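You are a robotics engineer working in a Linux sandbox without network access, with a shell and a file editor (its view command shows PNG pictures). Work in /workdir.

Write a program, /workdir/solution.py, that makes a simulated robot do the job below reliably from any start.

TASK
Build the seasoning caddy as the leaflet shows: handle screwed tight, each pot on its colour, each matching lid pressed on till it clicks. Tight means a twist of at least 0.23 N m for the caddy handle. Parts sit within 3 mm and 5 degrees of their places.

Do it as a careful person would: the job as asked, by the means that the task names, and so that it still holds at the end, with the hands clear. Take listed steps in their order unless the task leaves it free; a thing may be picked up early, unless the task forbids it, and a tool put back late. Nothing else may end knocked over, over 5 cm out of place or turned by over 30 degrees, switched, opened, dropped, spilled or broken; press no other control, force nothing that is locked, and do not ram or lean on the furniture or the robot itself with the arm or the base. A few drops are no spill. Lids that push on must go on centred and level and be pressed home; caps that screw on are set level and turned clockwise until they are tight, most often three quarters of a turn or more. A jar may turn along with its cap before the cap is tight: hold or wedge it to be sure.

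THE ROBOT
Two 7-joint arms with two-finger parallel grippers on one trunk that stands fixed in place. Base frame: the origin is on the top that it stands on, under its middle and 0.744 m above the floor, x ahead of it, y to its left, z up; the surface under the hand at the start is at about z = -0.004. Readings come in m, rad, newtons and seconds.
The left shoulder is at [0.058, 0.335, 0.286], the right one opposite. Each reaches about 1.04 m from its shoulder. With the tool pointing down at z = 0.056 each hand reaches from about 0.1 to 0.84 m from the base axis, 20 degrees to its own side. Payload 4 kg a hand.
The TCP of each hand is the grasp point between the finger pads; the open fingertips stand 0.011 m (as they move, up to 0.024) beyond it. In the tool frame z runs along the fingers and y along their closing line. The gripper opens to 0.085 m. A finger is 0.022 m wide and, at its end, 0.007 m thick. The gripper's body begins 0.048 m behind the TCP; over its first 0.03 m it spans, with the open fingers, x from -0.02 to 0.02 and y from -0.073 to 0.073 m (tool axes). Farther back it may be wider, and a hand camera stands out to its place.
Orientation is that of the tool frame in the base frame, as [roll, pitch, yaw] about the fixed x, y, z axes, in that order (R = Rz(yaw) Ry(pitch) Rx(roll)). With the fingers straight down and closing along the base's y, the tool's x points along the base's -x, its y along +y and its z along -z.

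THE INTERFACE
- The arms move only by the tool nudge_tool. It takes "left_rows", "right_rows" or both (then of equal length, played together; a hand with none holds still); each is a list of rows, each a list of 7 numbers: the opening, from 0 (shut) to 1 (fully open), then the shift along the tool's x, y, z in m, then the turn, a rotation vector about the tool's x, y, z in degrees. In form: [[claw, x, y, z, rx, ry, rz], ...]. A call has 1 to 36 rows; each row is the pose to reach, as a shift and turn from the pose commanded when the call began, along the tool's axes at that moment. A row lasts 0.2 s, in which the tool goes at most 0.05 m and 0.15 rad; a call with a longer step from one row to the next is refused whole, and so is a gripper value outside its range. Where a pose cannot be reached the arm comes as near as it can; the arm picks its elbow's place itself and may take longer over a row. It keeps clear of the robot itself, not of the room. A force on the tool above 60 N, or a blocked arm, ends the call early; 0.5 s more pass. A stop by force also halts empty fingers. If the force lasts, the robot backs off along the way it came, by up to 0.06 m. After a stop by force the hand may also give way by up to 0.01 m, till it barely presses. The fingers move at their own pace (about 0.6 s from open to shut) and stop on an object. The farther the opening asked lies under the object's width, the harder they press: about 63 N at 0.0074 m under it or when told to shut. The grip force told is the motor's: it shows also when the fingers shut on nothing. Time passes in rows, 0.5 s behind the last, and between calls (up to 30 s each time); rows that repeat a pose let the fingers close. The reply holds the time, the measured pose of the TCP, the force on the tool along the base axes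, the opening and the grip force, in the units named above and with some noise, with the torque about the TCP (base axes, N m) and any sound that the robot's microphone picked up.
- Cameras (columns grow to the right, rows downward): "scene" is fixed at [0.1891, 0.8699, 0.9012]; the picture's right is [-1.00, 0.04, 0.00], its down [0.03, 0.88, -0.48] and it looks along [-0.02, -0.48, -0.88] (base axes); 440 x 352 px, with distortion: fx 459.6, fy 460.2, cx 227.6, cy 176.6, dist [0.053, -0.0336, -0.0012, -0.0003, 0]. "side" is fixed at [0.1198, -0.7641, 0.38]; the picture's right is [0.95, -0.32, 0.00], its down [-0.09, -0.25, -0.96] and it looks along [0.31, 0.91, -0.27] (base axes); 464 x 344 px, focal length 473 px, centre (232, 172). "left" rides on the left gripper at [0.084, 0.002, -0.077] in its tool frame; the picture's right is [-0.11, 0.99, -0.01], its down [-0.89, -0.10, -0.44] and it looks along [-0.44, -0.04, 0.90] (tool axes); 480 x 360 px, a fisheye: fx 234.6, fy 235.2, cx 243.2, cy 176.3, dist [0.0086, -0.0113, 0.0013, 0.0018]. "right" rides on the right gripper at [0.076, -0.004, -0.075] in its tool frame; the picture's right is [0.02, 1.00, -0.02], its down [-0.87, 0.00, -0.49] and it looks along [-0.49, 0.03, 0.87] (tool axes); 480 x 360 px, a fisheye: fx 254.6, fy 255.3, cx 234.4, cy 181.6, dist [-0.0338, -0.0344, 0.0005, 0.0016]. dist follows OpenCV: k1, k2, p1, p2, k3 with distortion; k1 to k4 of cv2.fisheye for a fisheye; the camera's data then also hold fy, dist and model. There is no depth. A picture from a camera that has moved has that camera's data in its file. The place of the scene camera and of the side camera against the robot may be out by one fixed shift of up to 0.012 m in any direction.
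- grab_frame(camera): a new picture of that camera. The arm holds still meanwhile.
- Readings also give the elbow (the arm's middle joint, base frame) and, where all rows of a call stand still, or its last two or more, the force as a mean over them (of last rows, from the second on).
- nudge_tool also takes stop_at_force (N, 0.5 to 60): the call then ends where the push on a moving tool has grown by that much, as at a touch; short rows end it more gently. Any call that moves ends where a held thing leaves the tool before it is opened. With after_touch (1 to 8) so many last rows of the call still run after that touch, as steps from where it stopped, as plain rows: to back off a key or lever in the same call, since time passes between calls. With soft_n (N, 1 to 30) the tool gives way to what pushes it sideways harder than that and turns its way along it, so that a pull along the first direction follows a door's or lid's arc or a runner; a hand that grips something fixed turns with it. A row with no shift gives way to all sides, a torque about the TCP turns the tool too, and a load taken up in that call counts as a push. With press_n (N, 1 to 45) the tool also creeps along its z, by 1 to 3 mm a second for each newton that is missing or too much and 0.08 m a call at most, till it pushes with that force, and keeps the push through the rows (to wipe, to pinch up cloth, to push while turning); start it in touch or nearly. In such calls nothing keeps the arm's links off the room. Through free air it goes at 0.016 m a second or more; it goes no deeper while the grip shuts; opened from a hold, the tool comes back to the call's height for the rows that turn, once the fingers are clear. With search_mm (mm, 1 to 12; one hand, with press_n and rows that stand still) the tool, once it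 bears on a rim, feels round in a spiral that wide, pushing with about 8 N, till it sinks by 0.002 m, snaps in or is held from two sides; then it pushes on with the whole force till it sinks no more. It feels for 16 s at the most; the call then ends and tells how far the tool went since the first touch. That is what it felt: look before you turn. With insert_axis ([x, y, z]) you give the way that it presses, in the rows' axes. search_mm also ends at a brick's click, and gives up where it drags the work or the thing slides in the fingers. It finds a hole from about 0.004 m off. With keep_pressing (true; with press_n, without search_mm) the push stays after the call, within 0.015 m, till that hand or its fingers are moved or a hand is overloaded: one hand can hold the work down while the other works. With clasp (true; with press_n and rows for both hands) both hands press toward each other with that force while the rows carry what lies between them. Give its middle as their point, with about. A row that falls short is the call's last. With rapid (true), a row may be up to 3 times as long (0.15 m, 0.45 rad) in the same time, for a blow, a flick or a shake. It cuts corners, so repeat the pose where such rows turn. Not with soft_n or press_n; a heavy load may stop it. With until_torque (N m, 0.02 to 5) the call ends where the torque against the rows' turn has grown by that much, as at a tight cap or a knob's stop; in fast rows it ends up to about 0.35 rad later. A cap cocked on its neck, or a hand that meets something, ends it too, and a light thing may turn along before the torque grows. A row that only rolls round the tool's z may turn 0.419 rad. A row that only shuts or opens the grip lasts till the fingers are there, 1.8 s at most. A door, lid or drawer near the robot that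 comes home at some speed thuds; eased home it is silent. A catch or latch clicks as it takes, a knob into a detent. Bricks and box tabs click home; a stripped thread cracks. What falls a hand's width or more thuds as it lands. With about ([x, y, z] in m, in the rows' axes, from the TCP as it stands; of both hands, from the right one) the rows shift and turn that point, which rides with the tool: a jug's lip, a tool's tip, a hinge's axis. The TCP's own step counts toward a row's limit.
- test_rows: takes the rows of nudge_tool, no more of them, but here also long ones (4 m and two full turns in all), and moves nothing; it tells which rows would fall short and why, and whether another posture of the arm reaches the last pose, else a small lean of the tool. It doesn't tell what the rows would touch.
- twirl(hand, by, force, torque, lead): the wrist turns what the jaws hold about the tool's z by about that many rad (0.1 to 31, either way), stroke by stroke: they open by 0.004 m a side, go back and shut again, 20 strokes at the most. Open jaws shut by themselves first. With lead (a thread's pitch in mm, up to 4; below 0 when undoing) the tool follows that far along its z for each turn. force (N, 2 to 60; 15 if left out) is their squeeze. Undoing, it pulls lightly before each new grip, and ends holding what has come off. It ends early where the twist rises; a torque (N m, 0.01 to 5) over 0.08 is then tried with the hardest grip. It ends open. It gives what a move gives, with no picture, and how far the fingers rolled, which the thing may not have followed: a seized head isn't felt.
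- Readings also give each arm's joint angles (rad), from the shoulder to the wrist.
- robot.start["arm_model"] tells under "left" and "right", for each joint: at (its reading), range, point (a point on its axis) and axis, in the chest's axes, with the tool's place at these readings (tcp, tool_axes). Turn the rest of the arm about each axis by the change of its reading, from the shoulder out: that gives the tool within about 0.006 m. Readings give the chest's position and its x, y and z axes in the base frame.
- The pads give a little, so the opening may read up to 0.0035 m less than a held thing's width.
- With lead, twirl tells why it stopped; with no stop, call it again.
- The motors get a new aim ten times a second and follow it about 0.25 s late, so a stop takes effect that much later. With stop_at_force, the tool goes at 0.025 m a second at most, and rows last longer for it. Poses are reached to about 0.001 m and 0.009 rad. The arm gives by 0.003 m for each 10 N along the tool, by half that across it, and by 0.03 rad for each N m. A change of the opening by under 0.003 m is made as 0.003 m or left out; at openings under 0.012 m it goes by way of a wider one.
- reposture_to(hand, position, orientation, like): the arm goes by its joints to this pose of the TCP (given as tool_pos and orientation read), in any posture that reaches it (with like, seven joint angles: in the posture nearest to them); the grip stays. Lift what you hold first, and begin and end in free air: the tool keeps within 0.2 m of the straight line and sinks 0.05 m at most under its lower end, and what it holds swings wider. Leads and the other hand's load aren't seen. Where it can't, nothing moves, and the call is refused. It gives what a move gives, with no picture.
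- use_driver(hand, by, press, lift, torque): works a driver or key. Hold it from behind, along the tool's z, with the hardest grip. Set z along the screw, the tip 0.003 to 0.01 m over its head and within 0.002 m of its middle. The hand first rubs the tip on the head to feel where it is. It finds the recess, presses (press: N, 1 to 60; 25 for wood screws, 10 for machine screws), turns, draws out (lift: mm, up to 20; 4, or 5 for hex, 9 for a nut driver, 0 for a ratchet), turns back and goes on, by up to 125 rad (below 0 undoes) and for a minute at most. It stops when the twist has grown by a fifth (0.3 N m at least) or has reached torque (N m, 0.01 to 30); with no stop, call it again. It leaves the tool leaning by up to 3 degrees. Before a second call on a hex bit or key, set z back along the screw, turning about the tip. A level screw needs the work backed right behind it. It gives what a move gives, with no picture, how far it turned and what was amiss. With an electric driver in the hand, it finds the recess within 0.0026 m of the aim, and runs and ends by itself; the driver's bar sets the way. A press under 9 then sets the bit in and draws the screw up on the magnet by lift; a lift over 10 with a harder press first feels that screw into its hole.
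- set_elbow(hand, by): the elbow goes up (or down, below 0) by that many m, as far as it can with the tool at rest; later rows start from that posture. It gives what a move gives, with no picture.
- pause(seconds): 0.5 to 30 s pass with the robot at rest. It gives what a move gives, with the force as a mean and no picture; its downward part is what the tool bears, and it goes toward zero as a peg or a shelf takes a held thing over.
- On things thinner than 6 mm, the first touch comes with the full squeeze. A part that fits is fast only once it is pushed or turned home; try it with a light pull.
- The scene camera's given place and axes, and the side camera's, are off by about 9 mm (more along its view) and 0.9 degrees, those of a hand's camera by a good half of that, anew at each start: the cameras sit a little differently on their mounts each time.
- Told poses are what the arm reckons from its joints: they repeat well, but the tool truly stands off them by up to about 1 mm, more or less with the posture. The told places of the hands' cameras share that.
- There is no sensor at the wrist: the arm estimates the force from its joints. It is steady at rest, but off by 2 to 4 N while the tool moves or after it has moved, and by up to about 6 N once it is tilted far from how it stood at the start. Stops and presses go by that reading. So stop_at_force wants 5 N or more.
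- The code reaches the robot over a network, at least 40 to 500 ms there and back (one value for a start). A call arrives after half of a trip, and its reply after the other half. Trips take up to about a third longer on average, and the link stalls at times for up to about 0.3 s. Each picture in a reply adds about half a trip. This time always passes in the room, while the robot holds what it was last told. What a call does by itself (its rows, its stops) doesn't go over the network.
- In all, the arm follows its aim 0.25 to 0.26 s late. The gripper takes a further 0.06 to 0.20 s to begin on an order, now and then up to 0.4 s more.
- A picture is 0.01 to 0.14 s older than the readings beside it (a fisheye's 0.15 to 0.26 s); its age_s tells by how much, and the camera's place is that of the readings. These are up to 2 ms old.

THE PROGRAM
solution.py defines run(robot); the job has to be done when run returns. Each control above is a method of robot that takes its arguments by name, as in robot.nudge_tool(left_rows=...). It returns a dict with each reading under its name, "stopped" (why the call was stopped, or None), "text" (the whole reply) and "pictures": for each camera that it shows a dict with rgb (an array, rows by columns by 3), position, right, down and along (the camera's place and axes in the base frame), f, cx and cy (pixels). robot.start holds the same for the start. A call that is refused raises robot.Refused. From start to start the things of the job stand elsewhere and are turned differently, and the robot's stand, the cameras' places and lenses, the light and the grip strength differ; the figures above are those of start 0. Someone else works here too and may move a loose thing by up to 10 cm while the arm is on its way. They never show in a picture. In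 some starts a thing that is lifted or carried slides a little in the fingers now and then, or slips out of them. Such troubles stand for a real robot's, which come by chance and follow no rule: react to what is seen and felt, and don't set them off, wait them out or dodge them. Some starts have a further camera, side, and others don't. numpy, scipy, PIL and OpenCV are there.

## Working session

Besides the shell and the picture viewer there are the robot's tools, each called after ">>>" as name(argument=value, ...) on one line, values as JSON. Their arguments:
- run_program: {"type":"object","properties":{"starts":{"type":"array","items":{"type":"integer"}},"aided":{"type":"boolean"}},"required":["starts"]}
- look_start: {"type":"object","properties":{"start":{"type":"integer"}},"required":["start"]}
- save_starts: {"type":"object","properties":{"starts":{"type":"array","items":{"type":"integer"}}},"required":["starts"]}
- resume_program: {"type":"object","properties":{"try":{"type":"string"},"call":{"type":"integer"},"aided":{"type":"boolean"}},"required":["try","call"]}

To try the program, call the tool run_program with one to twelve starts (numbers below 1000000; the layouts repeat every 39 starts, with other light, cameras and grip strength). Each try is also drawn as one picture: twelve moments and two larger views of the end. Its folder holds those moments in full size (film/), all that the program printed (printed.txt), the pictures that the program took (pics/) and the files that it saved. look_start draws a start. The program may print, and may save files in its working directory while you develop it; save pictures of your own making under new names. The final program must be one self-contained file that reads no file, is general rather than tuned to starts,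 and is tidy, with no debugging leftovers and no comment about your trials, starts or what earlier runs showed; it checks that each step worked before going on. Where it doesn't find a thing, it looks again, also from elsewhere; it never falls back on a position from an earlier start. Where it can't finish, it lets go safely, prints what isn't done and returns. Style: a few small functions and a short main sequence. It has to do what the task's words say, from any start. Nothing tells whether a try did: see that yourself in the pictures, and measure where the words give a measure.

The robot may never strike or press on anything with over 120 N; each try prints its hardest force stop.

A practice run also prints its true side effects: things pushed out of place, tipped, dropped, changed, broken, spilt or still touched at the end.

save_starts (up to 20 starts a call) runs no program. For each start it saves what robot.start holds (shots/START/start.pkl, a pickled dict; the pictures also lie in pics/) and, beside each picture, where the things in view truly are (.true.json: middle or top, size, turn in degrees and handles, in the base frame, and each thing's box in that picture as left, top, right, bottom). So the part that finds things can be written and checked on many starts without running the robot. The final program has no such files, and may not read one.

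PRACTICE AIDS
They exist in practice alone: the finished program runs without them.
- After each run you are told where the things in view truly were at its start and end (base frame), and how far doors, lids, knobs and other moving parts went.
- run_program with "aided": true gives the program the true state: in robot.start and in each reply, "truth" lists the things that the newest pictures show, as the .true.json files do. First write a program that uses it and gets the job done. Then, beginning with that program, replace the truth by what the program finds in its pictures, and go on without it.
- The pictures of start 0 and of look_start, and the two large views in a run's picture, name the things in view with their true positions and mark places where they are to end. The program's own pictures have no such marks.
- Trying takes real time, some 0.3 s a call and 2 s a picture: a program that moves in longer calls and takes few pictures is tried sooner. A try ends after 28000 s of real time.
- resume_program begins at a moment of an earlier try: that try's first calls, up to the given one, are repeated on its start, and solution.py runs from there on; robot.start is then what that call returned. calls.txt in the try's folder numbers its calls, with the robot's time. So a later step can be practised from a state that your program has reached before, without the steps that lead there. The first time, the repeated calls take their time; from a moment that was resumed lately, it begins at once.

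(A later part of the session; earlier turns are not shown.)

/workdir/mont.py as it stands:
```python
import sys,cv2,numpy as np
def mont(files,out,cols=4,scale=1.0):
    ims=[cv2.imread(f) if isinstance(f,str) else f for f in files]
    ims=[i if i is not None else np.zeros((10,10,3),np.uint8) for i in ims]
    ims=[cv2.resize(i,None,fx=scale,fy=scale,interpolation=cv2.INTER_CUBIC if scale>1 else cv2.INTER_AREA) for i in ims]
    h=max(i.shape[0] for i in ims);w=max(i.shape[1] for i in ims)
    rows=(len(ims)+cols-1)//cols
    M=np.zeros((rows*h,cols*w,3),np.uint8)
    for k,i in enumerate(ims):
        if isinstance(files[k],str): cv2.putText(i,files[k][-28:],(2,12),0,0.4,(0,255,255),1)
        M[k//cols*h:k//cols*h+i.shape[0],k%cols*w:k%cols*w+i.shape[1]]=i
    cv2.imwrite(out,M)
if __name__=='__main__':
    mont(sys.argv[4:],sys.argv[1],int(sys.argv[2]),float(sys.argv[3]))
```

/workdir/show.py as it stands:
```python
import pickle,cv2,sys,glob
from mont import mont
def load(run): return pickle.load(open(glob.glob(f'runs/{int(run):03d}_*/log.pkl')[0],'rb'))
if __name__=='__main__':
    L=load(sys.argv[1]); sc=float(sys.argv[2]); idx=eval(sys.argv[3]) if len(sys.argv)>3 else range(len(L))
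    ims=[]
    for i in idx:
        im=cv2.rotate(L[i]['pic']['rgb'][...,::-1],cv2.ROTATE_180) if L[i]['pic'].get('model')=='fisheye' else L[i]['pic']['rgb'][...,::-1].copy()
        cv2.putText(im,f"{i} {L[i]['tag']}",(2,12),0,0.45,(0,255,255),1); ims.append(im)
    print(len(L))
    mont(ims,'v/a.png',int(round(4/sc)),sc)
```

View /workdir/v/a.png

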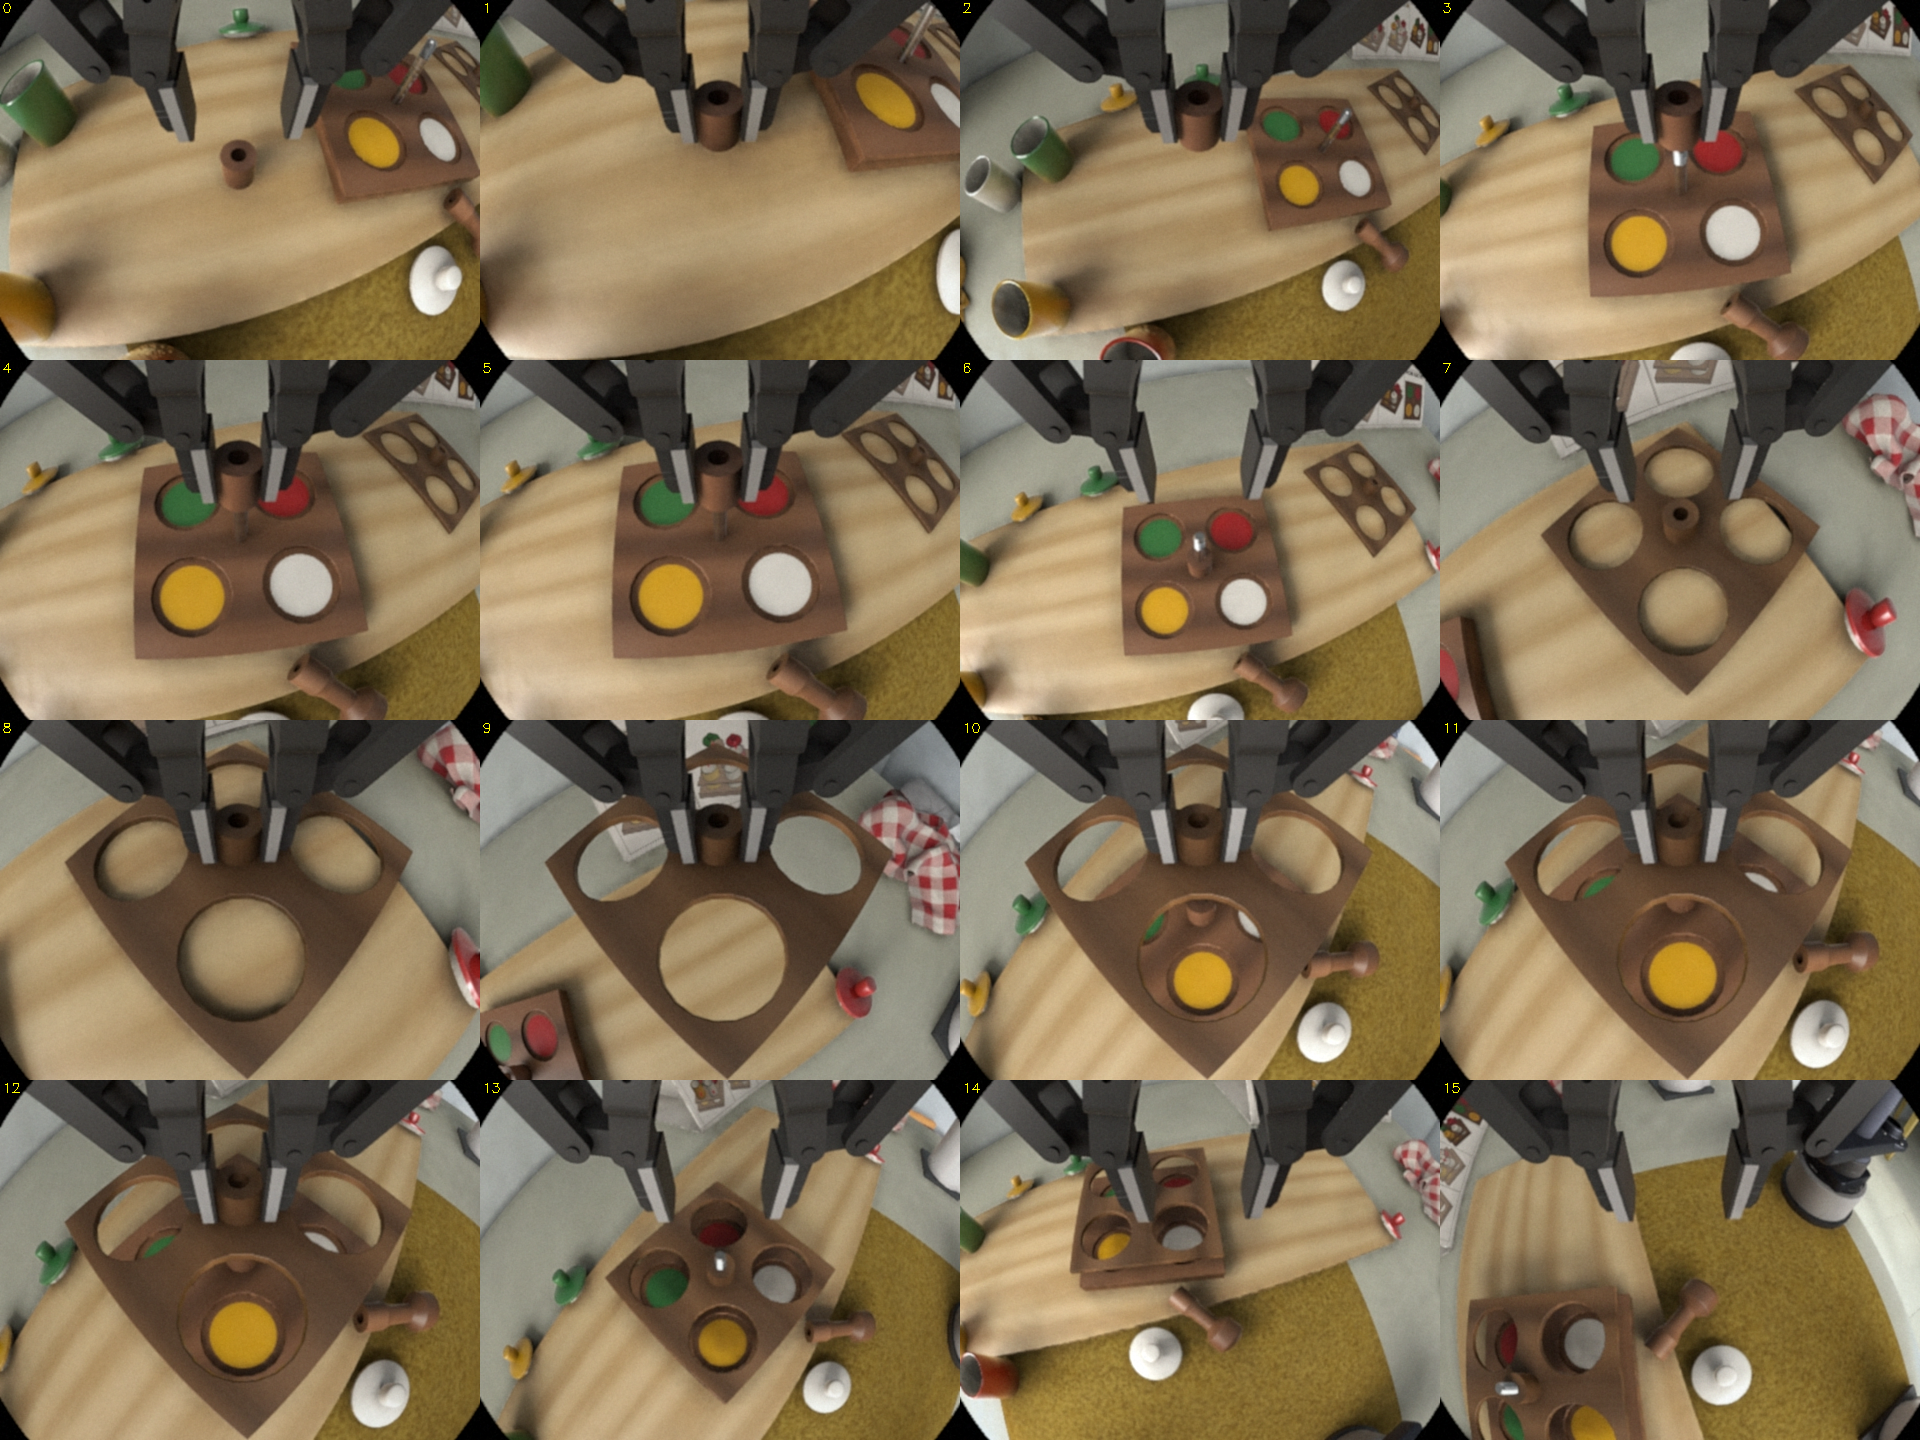

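```bash
cd /workdir; cat > geo.py <<'E'
import numpy as np,cv2,pickle
from scipy.spatial.transform import Rotation as Rot
from scipy.optimize import least_squares
from scipy.ndimage import map_coordinates
from show import load
from mont import mont
class V:
    def __init__(s,l):
        c=l['pic']; s.c=c; s.hand=l['hand']; s.rgb=c['rgb']
        s.R0=np.array([c['right'],c['down'],c['along']]).T; s.p0=np.array(c['position'])
        lab=cv2.cvtColor(s.rgb.astype(np.float32)/255,cv2.COLOR_RGB2Lab)*np.float32([1,1.5,1.5])
        s.lab=cv2.GaussianBlur(lab,(0,0),0.7); s.set(np.zeros(6))
    def set(s,e):
        s.R=s.R0@Rot.from_rotvec(e[3:]).as_matrix(); s.p=s.p0+s.R0@e[:3]
    def proj(s,P):
        q=(P-s.p)@s.R; r=np.hypot(q[...,0],q[...,1])+1e-12; th=np.arctan2(r,q[...,2]); k=s.c['dist']; t2=th*th
        d=th*(1+t2*(k[0]+t2*(k[1]+t2*(k[2]+t2*k[3]))))/r
        return np.stack([s.c['cx']+s.c['f']*d*q[...,0],s.c['cy']+s.c['fy']*d*q[...,1]],-1)
    def ray(s,u):
        x=np.array([(u[0]-s.c['cx'])/s.c['f'],(u[1]-s.c['cy'])/s.c['fy']]); d=np.linalg.norm(x); th=d; k=s.c['dist']
        for _ in range(20): t2=th*th; th=d/(1+t2*(k[0]+t2*(k[1]+t2*(k[2]+t2*k[3]))))
        return s.R@np.r_[x/d*np.sin(th),np.cos(th)]
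    def onz(s,u,z):
        r=s.ray(u); return s.p+r*(z-s.p[2])/r[2]
    def ortho(s,o,ex,ey,n,res):
        g=(np.arange(n)-n/2)*res
        P=o+g[None,:,None]*ex+g[:,None,None]*ey
        u=s.proj(P).astype(np.float32); return cv2.remap(s.rgb[...,::-1],u[...,0],u[...,1],cv2.INTER_CUBIC)
def circ(x,y,z,r,n=36):
    a=np.arange(n)*2*np.pi/n
    return np.c_[x+r*np.cos(a),y+r*np.sin(a),np.full(n,z)],np.c_[-np.sin(a),np.cos(a),0*a]
def seg(a,b,n):
    a,b=np.array(a,float),np.array(b,float); t=(np.arange(n)+.5)/n
    return a+t[:,None]*(b-a),np.tile((b-a)/np.linalg.norm(b-a),(n,1))
def sq(h,z,n=20):
    c=[(h,h),(-h,h),(-h,-h),(h,-h)]
    return [seg((*c[i],z),(*c[(i+1)%4],z),n) for i in range(4)]
def limbs(prof,eye,n=6):
    out=[]; D=np.hypot(eye[0],eye[1]); a0=np.arctan2(eye[1],eye[0])
    for (r0,z0),(r1,z1) in zip(prof,prof[1:]):
        if abs(z1-z0)<1e-9: continue
        re=r0+(r1-r0)*(eye[2]-z0)/(z1-z0); da=np.arccos(np.clip(re/D,-1,1))
        for sg in(-1,1):
            a=a0+sg*da; p,t=seg((r0*np.cos(a),r0*np.sin(a),z0),(r1*np.cos(a),r1*np.sin(a),z1),n)
            if abs(re/D)>=1: t=t*0
            out.append((p,t))
    return out
def inrev(prof,P,m=0.4):
    r=np.hypot(P[...,0],P[...,1]); pr=np.array(prof)
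    return (r<np.interp(P[...,2],pr[:,1]+1e-6*np.arange(len(pr)),pr[:,0])-m)&(P[...,2]>pr[0,1]+m)&(P[...,2]<pr[-1,1]-m)
Q=[(1,1),(-1,1),(-1,-1),(1,-1)]
def base(g,eye):
    E=sq(g['h'],0)+sq(g['h'],g['t'])
    for a,b in Q: E+=[circ(a*g['c'],b*g['c'],g['t'],g['rw']),circ(a*g['c'],b*g['c'],g['zd'],g['rd'])]
    def ins(P):
        A=np.abs(P[...,:2]); d=np.hypot(A[...,0]-g['c'],A[...,1]-g['c'])
        return ((A.max(-1)<g['h']-.4)&(P[...,2]>0)&(P[...,2]<np.where(d<g['rw']+.4,g['zd'],g['t'])-.4))|inrev([(5,0),(5,85)],P)
    return E,ins
def plate(g,eye):
    E=sq(g['h'],0)+sq(g['h'],g['t'])
    for a,b in Q: E+=[circ(a*g['c'],b*g['c'],g['t'],g['rw']),circ(a*g['c'],b*g['c'],0,g['rw'])]
    pr=[(g['rb'],g['t']),(g['rb'],g['H'])]
    E+=[circ(0,0,g['H'],g['rb'],20),circ(0,0,g['H'],g['ri'],12)]+limbs(pr,eye)
    def ins(P):
        A=np.abs(P[...,:2]); d=np.hypot(A[...,0]-g['c'],A[...,1]-g['c'])
        return ((A.max(-1)<g['h']-.4)&(P[...,2]>0.4)&(P[...,2]<g['t']-.4)&(d>g['rw']+.4))|inrev(pr,P)
    return E,ins
def rev(pf,circs):
    def f(g,eye):
        pr=pf(g); return [circ(0,0,z,r,30) for r,z in circs(g)]+limbs(pr,eye),lambda P:inrev(pr,P)
    return f
spacer=rev(lambda g:[(g['r'],0),(g['r'],g['H'])],lambda g:[(g['r'],0),(g['r'],g['H']),(g['ri'],g['H'])])
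lid=rev(lambda g:[(g['r'],g['z0']),(g['r'],g['z1']),(g['rk'],g['z2']),(g['rk'],g['H'])],lambda g:[(g['r'],g['z0']),(g['r'],g['z1']),(g['rk'],g['H'])])
class Obj:
    def __init__(s,fn,g,free,p,R,scale,views): s.fn,s.g,s.free,s.p,s.R,s.s,s.views=fn,dict(g),free,np.array(p,float),R,scale,views
    def edges(s,v,x=None,vis=False):
        g=dict(s.g); p,R=s.p,s.R
        if x is not None:
            p=p+x[:3]*1e-3; R=Rot.from_rotvec(x[3:6]*1e-2).as_matrix()@R
            for k,d in zip(s.free,x[6:]): g[k]+=d
        k=s.s*1e-3; eye=(v.p-p)@R/k
        E,ins=s.fn(g,eye); P=np.vstack([e[0] for e in E]); T=np.vstack([e[1] for e in E])
        W=p+P@R.T*k
        if not vis: return W
        d=eye-P; d/=np.linalg.norm(d,axis=1)[:,None]
        ok=~ins(P[:,None]+d[:,None]*np.arange(1,90,1.)[:,None]).any(1)&(np.abs(T).sum(1)>0)
        return W,T@R.T,ok
    def apply(s,x):
        s.p=s.p+x[:3]*1e-3; s.R=Rot.from_rotvec(x[3:6]*1e-2).as_matrix()@s.R
        for k,d in zip(s.free,x[6:]): s.g[k]+=d
def assoc(o,v,rng):
    W,T,ok=o.edges(v,vis=True); u=v.proj(W); t=v.proj(W+T*1e-4)-u; t/=np.linalg.norm(t,axis=1)[:,None]+1e-12; n=np.c_[t[:,1],-t[:,0]]
    ok&=(u[:,0]>5)&(u[:,0]<475)&(u[:,1]>5)&(u[:,1]<355)&(np.hypot(u[:,0]-240,u[:,1]-180)<235)
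    k=np.arange(-rng-1,rng+1.01,0.25); S=u[:,None]+n[:,None]*k[:,None]
    I=cv2.remap(v.lab,S[...,0].astype(np.float32),S[...,1].astype(np.float32),cv2.INTER_CUBIC)
    G=np.linalg.norm(I[:,6:]-I[:,:-6],axis=2); kk=k[3:-3]
    pk=np.zeros_like(G); pk[:,1:-1]=(G[:,1:-1]>=G[:,2:])&(G[:,1:-1]>G[:,:-2])
    j=np.clip((G*pk*np.exp(-(kk/rng)**2)).argmax(1),1,len(kk)-2); i=np.arange(len(j))
    a,b,c=G[i,j-1],G[i,j],G[i,j+1]; off=kk[j]+0.25*np.clip(0.5*(a-c)/(a-2*b+c-1e-9),-1,1)
    ok&=(pk[i,j]>0)&(b>2)
    return ok,(u+n*off[:,None])[ok],n[ok],np.minimum(1,b[ok]/8)
def bundle(objs,VS,cal,rngs,freecal=True,level=()):
    hs=sorted(cal) if freecal else []
    for rng in rngs:
        for v in VS: v.set(cal[v.hand])
        A=[(oi,vi,assoc(o,VS[vi],rng)) for oi,o in enumerate(objs) for vi in o.views]
        ix=np.cumsum([6*len(hs)]+[6+len(o.free) for o in objs]); sc=np.r_[[1e-3]*3,[1e-2]*3]
        def res(x):
            for v in VS:
                if hs: v.set(cal[v.hand]+x[6*hs.index(v.hand):][:6]*sc)
            r=[((VS[vi].proj(objs[oi].edges(VS[vi],x[ix[oi]:ix[oi+1]])[ok])-u)*n).sum(1)*w for oi,vi,(ok,u,n,w) in A]
            lv=[(Rot.from_rotvec(x[ix[oi]+3:ix[oi]+6]*1e-2).as_matrix()@objs[oi].R)[:2,2]*3000 for oi in level]
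            return np.concatenate(r+lv+[x*0.1])
        S=least_squares(res,np.zeros(ix[-1]),loss='cauchy',f_scale=rng/4,max_nfev=6); x=S.x
        for i,h in enumerate(hs): cal[h]=cal[h]+x[6*i:6*i+6]*sc
        for oi,o in enumerate(objs): o.apply(x[ix[oi]:ix[oi+1]])
    print('med',np.median(np.abs(S.fun)))
    for v in VS: v.set(cal[v.hand])
    for h in cal: print(h,(cal[h][:3]*1e3).round(2),np.degrees(cal[h][3:]).round(2))
    for o in objs: print(o.p.round(4),Rot.from_matrix(o.R).as_euler('xyz',degrees=True).round(1),{k:round(float(o.g[k]),2) for k in o.free})
def draw(objs,VS,vi,k=2):
    v=VS[vi]; im=cv2.resize(v.rgb[...,::-1],None,fx=k,fy=k,interpolation=cv2.INTER_CUBIC)
    for o in objs:
        W,T,ok=o.edges(v,vis=True)
        for u in v.proj(W[ok]): cv2.circle(im,tuple(((u+.5)*k*8-4).astype(int).tolist()),6,(255,255,0),-1,cv2.LINE_AA,3)
    return cv2.rotate(im,cv2.ROTATE_180)
rz=lambda a:Rot.from_euler('z',a,degrees=True).as_matrix()
E
cat > g1.py <<'E'
from geo import *
VS=[V(l) for l in load(3)]; s=1.047; z=0.0065
cal=dict(left=np.zeros(6),right=np.zeros(6))
B=Obj(base,dict(h=75,t=18,c=35,rw=26.5,rd=21,zd=12),[],[.268,.321,z],rz(4),s,[6,7,9,10,11,12,13])
P=Obj(plate,dict(h=71,t=5,c=35,rw=26.5,rb=10.5,ri=4.3,H=24),[],[.339,.066,z],rz(9),s,[4,5,11,12,9,10])
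bundle([B,P],VS,cal,[10,8,6,5,4])
B.free=['t','c','rw','rd','zd']; P.free=['h','t','c','rw','rb','ri','H']
S=Obj(spacer,dict(r=10.5,H=26,ri=4.3),['r','H','ri'],[.151,.253,-.004],rz(0),s,[7,8,11,13])
W=Obj(spacer,dict(r=25,H=62,ri=22.5),['r','H','ri'],[.311,.448,z],rz(0),s,[9,10,12])
G=Obj(spacer,dict(r=25,H=62,ri=22.5),['r','H','ri'],[.383,.374,z],rz(0),s,[6,9,10,12])
D=Obj(lid,dict(r=25.8,z0=7,z1=9,z2=14,rk=8,H=29),['r','z0','z1','rk'],[.311,.185,z],rz(0),s,[4,5,6,8,10,11,12])
O=[B,P,S,W,G,D]
bundle(O,VS,cal,[4,3,3,2,2,2,1.5],level=[0,1,2,3,4,5])
mont([draw(O,VS,i) for i in (5,6,10,12)],'v/a.png',2)
pickle.dump(cal,open('cal3.pkl','wb'))
E
time python3 g1.py
```

```text
med 0.7465709638404132
left [ 3.78 -0.78  4.37] [-0.65 -0.33  0.48]
right [-7.62 -2.41  2.48] [-0.55  0.01 -1.08]
[0.2684 0.321  0.0068] [ 0.2 -0.2  3.9] {}
[0.3396 0.0655 0.0055] [-0.3 -0.3  8.6] {}
med 0.2856477334597032
left [ 2.82 -0.6   3.22] [-0.59 -0.15  0.49]
right [-7.15 -1.58  1.41] [-0.25 -0.06 -1.07]
[0.2682 0.3213 0.0084] [-0.  -0.   3.9] {'t': 15.38, 'c': 36.05, 'rw': 26.29, 'rd': 21.08, 'zd': 11.95}
[0.3397 0.0655 0.0073] [-0.  -0.2  8.7] {'h': 72.05, 't': 1.75, 'c': 35.95, 'rw': 25.14, 'rb': 10.42, 'ri': 4.2, 'H': 22.37}
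[ 0.1504  0.2526 -0.0043] [-0.  0. -0.] {'r': 10.35, 'H': 25.32, 'ri': 3.84}
[0.3108 0.4494 0.0087] [-0.  -0.   0.4] {'r': 25.01, 'H': 59.71, 'ri': 21.84}
[0.3829 0.3734 0.0072] [-0. -0.  0.] {'r': 23.61, 'H': 62.14, 'ri': 23.53}
[0.3109 0.1847 0.0046] [ 0.  -0.   0.4] {'r': 25.71, 'z0': 9.69, 'z1': 9.69, 'rk': 8.25}
real	0m31.502s
user	0m39.390s
sys	0m0.212s
```

View /workdir/v/a.png

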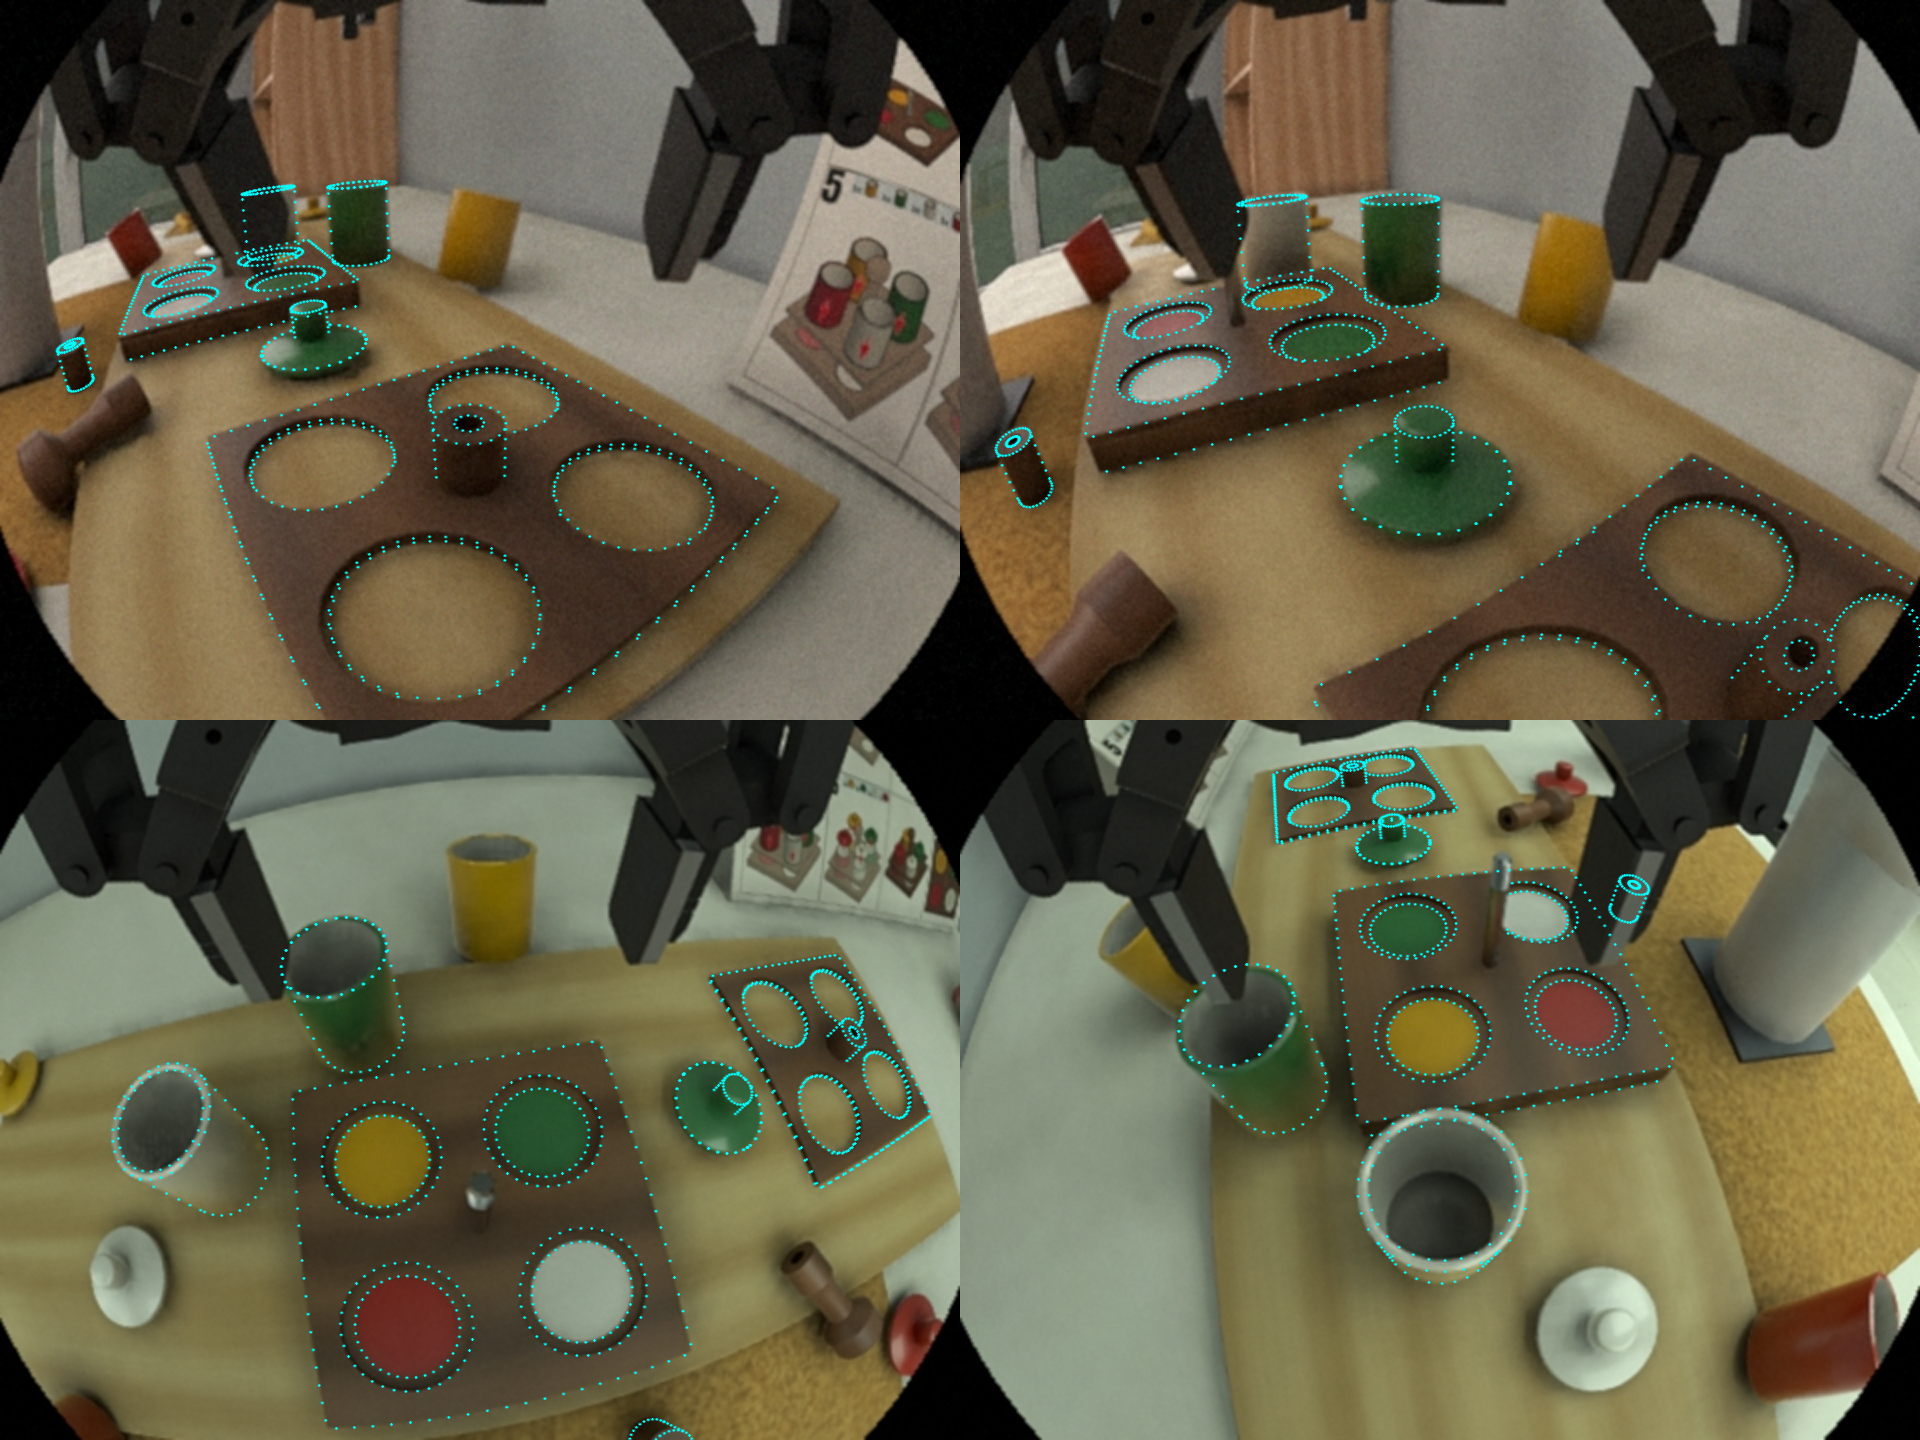

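```bash
cd /workdir; cat > g2.py <<'E'
from geo import *
VS=[V(l) for l in load(3)]; s=1.047
cal=pickle.load(open('cal3.pkl','rb'))
for v in VS: v.set(cal[v.hand])
v=VS[8]
un=lambda x,y:(479.5-x/2,359.5-y/2)
a=v.onz(un(610,437),0.019); b=v.onz(un(320,468),0.012); print(a,b,np.linalg.norm(a-b))
ax=(b-a)/np.linalg.norm(b-a); x=np.cross([0,0,1],ax); x/=np.linalg.norm(x)
pf=lambda g:[(g['r0'],0),(g['r0'],g['z1']),(g['r2'],g['z2']),(g['r3'],g['z3']),(g['r4'],g['z4']),(g['r4'],g['z5']),(g['r6'],74)]
handle=rev(pf,lambda g:[(g['r0'],0),(g['r6'],74),(g['r4'],g['z5'])])
H=Obj(handle,dict(r0=11,z1=20,r2=8,z2=28,r3=8,z3=48,r4=16,z4=58,z5=70,r6=12),[],a,np.c_[x,np.cross(ax,x),ax],s,[7,8,10,11,5])
bundle([H],VS,cal,[6,4,3],False); H.free=list(H.g); bundle([H],VS,cal,[4,3,2,2,2],False)
print(H.p+H.R[:,2]*0.037*s,H.R[:,2])
ims=[]
for i in (8,7):
  v=VS[i]; o=H.p+H.R[:,2]*0.04*s; ey=np.cross(H.R[:,2],v.p-o); ey/=np.linalg.norm(ey)
  im=v.ortho(o,H.R[:,2],ey,900,1e-4*s)
  for r,z in pf(H.g):
    for sg in(-1,1): cv2.circle(im,(int(450+(z-40)*10),int(450+sg*r*10)),3,(255,255,0),-1)
  for k in range(50,900,100): cv2.line(im,(k,0),(k,200),(0,0,0)); cv2.line(im,(0,k),(30,k),(0,0,0))
  ims.append(im)
mont(ims,'v/a.png',2)
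VS=[V(l) for l in load(4)]; s=1.033
cal=dict(right=np.zeros(6))
B=Obj(base,dict(h=75,t=18,c=36,rw=26.5,rd=21,zd=13.3),[],[.362,.098,.001],rz(-15),s,[0,2,3,4,6])
bundle([B],VS,cal,[10,8,6,5,4,3,2],level=[0])
v=VS[15];un=lambda x,y:(479.5-x,359.5-y)
a=v.onz(un(1659-1440,1350-1080),0.012); b=v.onz(un(1706-1440,1286-1080),0.006);ax=(b-a)/np.linalg.norm(b-a); x=np.cross([0,0,1],ax); x/=np.linalg.norm(x)
H=Obj(handle,H.g,[],a,np.c_[x,np.cross(ax,x),ax],s,[13,14,15,16]);bundle([H],VS,cal,[6,4,3,2],False)
print(H.p+H.R[:,2]*0.037*s,H.R[:,2])
E
time python3 g2.py
```

```text
[0.22250652 0.16505874 0.019     ] [0.15771609 0.11763283 0.012     ] 0.08059787069685387
med 0.5642886876071237
left [ 2.82 -0.6   3.22] [-0.59 -0.15  0.49]
right [-7.15 -1.58  1.41] [-0.25 -0.06 -1.07]
[0.2215 0.1653 0.0178] [ 96.  -22.4 -55.7] {}
med 0.31866645068779476
left [ 2.82 -0.6   3.22] [-0.59 -0.15  0.49]
right [-7.15 -1.58  1.41] [-0.25 -0.06 -1.07]
[0.2212 0.165  0.0186] [ 97.3 -27.6 -56.7] {'r0': 10.2, 'z1': 18.65, 'r2': 7.69, 'z2': 26.71, 'r3': 7.64, 'z3': 46.66, 'r4': 16.05, 'z4': 54.4, 'z5': 70.51, 'r6': 9.71}
[0.19028277 0.14195756 0.01423808] [-0.79687827 -0.59369641 -0.1118463 ]
med 0.29662691890984366
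right [10.14  9.24  8.33] [-0.77  0.55  0.63]
[0.3707 0.1066 0.0037] [ -0.   -0.  -15.4] {}
med 0.24016076862458088
right [10.14  9.24  8.33] [-0.77  0.55  0.63]
[0.2744 0.0896 0.0095] [ 93.9   1.3 -59.6] {}
[0.24147498 0.07033252 0.00685215] [-0.86128452 -0.5034493  -0.0687588 ]
real	0m3.108s
user	0m4.263s
sys	0m0.164s
```

View /workdir/v/a.png

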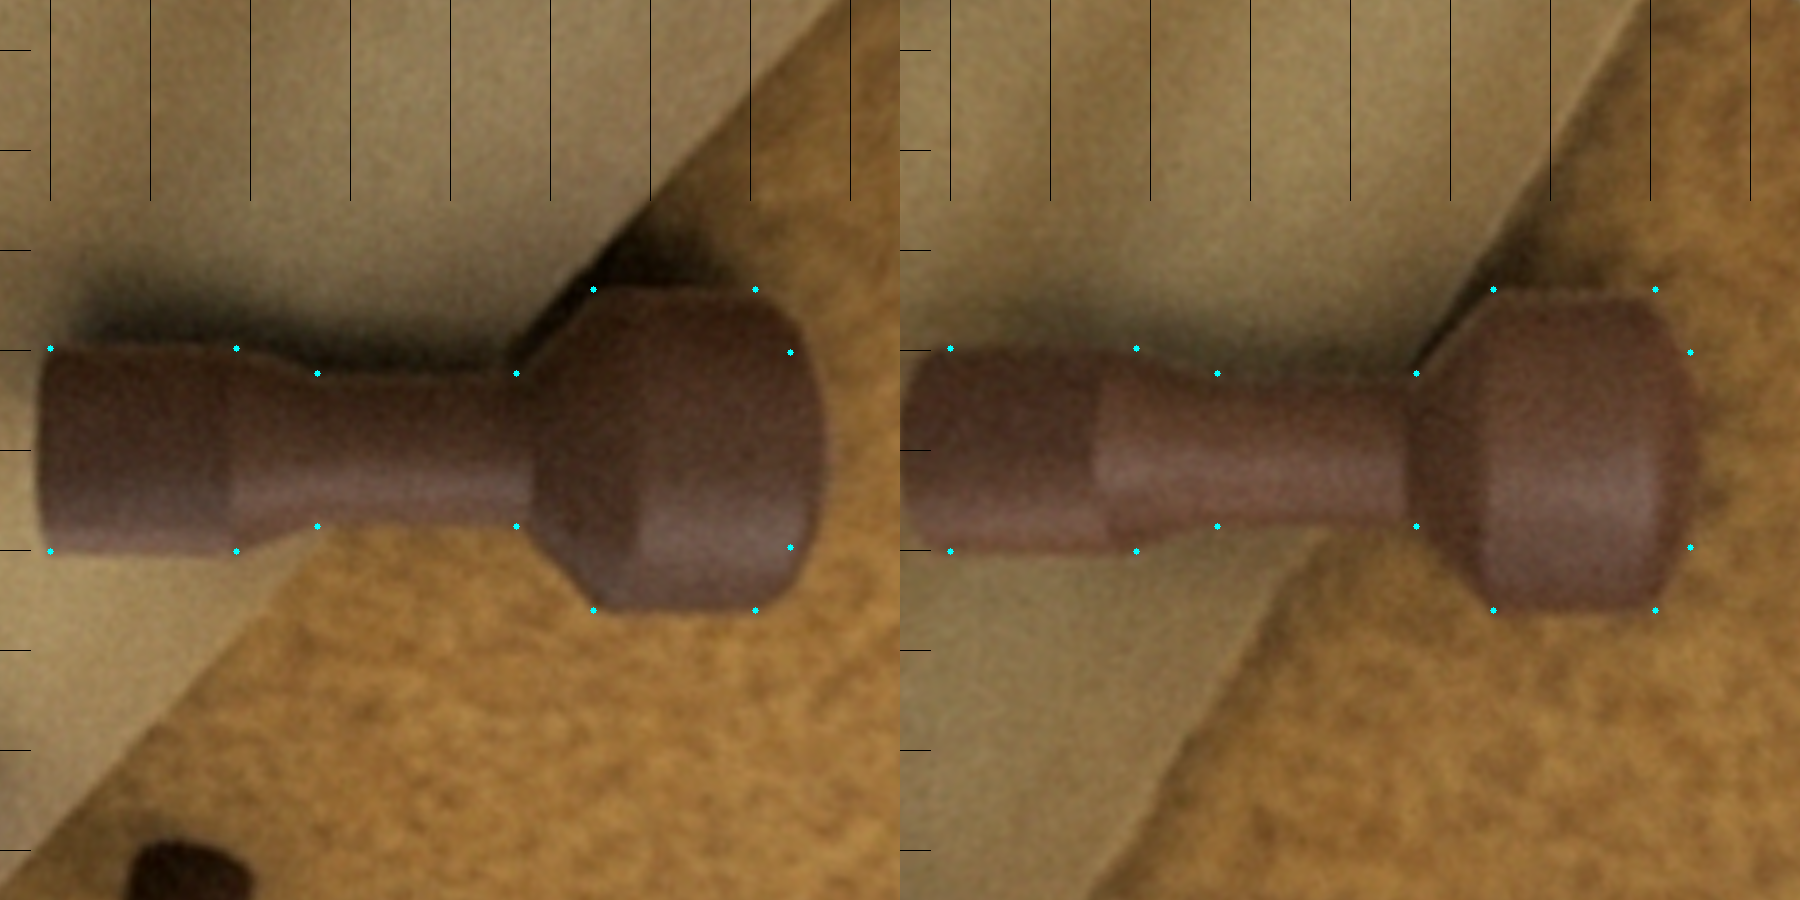

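```bash
cd /workdir; cat > g3.py <<'E'
import pickle,cv2,numpy as np
from mont import mont
from scipy.spatial.transform import Rotation as Rot
def proj(c,P):
    R=np.array([c['right'],c['down'],c['along']]); q=(P.reshape(-1,3)-c['position'])@R.T
    K=np.array([[c['f'],0,c['cx']],[0,c.get('fy',c['f']),c['cy']],[0,0,1]])
    return cv2.projectPoints(q,np.zeros(3),np.zeros(3),K,c.get('dist',np.zeros(5)))[0].reshape(*P.shape[:-1],2).astype(np.float32)
def ortho(c,o,ex,ey,n,res,grid):
    g=(np.arange(n)-n/2)*res; P=np.array(o)+g[None,:,None]*np.array(ex)+g[:,None,None]*np.array(ey)
    u=proj(c,P); im=cv2.remap(c['rgb'][...,::-1],u[...,0],u[...,1],cv2.INTER_CUBIC); im=(255*(im/255)**.7).astype(np.uint8)
    for k in range(-10,11):
        x=int(n/2+k*grid/res); col=(0,0,255) if k==0 else (0,200,0); cv2.line(im,(x,0),(x,n),col); cv2.line(im,(0,x),(n,x),col)
    return im
ims=[]
D={s:pickle.load(open(f'shots/{s}/start.pkl','rb')) for s in range(39)}
for s in (12,4,10): ims.append(ortho(D[s]['pictures']['scene'],[0,0,.2],[1,0,0],[0,0,-1],600,.001,.1))
for s in (0,8,5):
    print(D[s]['pictures']['side']['position'])
    ims.append(ortho(D[s]['pictures']['side'],np.array(D[s]['right_tool_pos'])+[0,0,.1],[1,0,0],[0,0,-1],600,.0005,.05))
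mont(ims,'v/a.png',3)
for s in range(0,39,2):
  for h in('left','right'):
    d=D[s];R=Rot.from_euler('xyz',d[h+'_orientation']).as_matrix(); c=d['pictures'][h]
    print((R.T@(c['position']-d[h+'_tool_pos'])).round(3),(R.T@c['along']).round(2),end=' | ')
  print(d['left_joint angles'][6],d['right_joint angles'][6],d['chest position'],d['chest axes'][0])
E
python3 g3.py
```

```text
[ 0.1198 -0.7641  0.38  ]
[0.0504 1.0127 0.4936]
[-0.0409 -1.2514  0.6283]
[ 0.082  0.002 -0.077] [-0.44 -0.04  0.9 ] | [ 0.075 -0.003 -0.075] [-0.49  0.03  0.87] | -2.393 2.255 [-0.0002, -0.0, 0.2858] [1.0, 0.0003, 0.0]
[ 0.076 -0.003 -0.079] [-0.42 -0.    0.91] | [ 0.079  0.003 -0.077] [-0.43  0.01  0.9 ] | 2.299 -2.395 [0.0, 0.0001, 0.2859] [1.0, 0.0001, 0.0]
[ 0.075  0.001 -0.077] [-0.5  -0.05  0.86] | [ 0.083  0.005 -0.075] [-0.37  0.    0.93] | -2.69 2.306 [0.0001, -0.0001, 0.2857] [1.0, -0.0001, 0.0]
[ 0.074 -0.004 -0.079] [-0.45 -0.01  0.89] | [ 0.077 -0.003 -0.078] [-0.49  0.03  0.87] | -2.494 2.334 [0.0001, 0.0, 0.2858] [1.0, 0.0004, 0.0]
[ 0.076  0.003 -0.078] [-0.44 -0.01  0.9 ] | [ 0.076  0.002 -0.08 ] [-0.45  0.02  0.9 ] | -2.361 2.281 [0.0002, 0.0001, 0.2858] [1.0, 0.0003, 0.0]
[ 0.076 -0.004 -0.076] [-0.48  0.02  0.88] | [ 0.082  0.004 -0.079] [-0.47  0.04  0.88] | -2.403 2.276 [0.0, -0.0, 0.2855] [1.0, 0.0004, 0.0]
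[ 0.082  0.004 -0.079] [-0.4   0.01  0.91] | [ 0.082  0.002 -0.079] [-0.41  0.    0.91] | -2.358 2.34 [0.0001, 0.0001, 0.2857] [1.0, 0.0, 0.0]
[ 0.076 -0.003 -0.075] [-0.37  0.05  0.93] | [ 0.08  -0.004 -0.077] [-0.45  0.05  0.89] | -1.691 2.307 [0.0002, 0.0001, 0.2859] [1.0, -0.0003, 0.0]
[ 0.082 -0.004 -0.074] [-0.41 -0.01  0.91] | [ 0.077 -0.003 -0.077] [-0.4   0.04  0.92] | -2.557 2.243 [-0.0, -0.0002, 0.2859] [1.0, -0.0005, 0.0]
[ 0.072  0.005 -0.075] [-0.39  0.03  0.92] | [ 0.083 -0.004 -0.078] [-0.4  -0.05  0.92] | -2.506 2.295 [0.0001, 0.0, 0.2858] [1.0, -0.0004, 0.0]
[ 0.082  0.004 -0.078] [-0.42  0.03  0.91] | [ 0.082  0.002 -0.079] [-0.42  0.04  0.91] | -2.52 2.278 [0.0001, 0.0001, 0.2858] [1.0, -0.0001, 0.0]
[ 0.083  0.005 -0.077] [-0.39 -0.01  0.92] | [ 0.08   0.003 -0.075] [-0.48 -0.04  0.87] | -2.545 2.318 [-0.0001, 0.0001, 0.2858] [1.0, 0.0003, 0.0]
[ 0.078 -0.006 -0.076] [-0.44 -0.05  0.9 ] | [ 0.077 -0.002 -0.075] [-0.39 -0.05  0.92] | -2.424 2.323 [0.0001, -0.0, 0.2857] [1.0, 0.0, 0.0]
[ 0.074  0.003 -0.077] [-0.5   0.01  0.86] | [ 0.079  0.    -0.076] [-0.42  0.02  0.91] | -2.375 2.328 [-0.0, -0.0001, 0.2859] [1.0, 0.0, 0.0]
[ 0.08  -0.005 -0.077] [-0.48  0.01  0.88] | [ 0.077 -0.001 -0.075] [-0.36 -0.02  0.93] | 2.412 2.342 [0.0, -0.0, 0.2859] [1.0, -0.0002, 0.0]
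[ 0.08  -0.002 -0.08 ] [-0.46  0.02  0.89] | [ 0.077 -0.    -0.074] [-0.46  0.01  0.89] | 2.334 -2.545 [0.0001, -0.0001, 0.2858] [1.0, 0.0, 0.0]
[ 0.081  0.001 -0.082] [-0.47  0.04  0.88] | [ 0.075  0.003 -0.075] [-0.46  0.01  0.89] | 2.536 -2.449 [-0.0, -0.0, 0.2858] [1.0, -0.0002, 0.0]
[ 0.076 -0.006 -0.077] [-0.43 -0.02  0.9 ] | [ 0.08  -0.003 -0.074] [-0.38 -0.04  0.92] | -2.436 2.314 [0.0001, -0.0001, 0.2858] [1.0, 0.0003, 0.0]
[ 0.08  -0.    -0.075] [-0.47 -0.    0.88] | [ 0.07  -0.    -0.068] [-0.48 -0.06  0.88] | -1.859 2.238 [-0.0, -0.0, 0.2856] [1.0, 0.0, 0.0]
[ 0.078  0.006 -0.079] [-0.37 -0.    0.93] | [ 0.084 -0.002 -0.08 ] [-0.51  0.06  0.86] | 2.445 -2.512 [-0.0001, 0.0, 0.2859] [1.0, 0.0001, 0.0]
```

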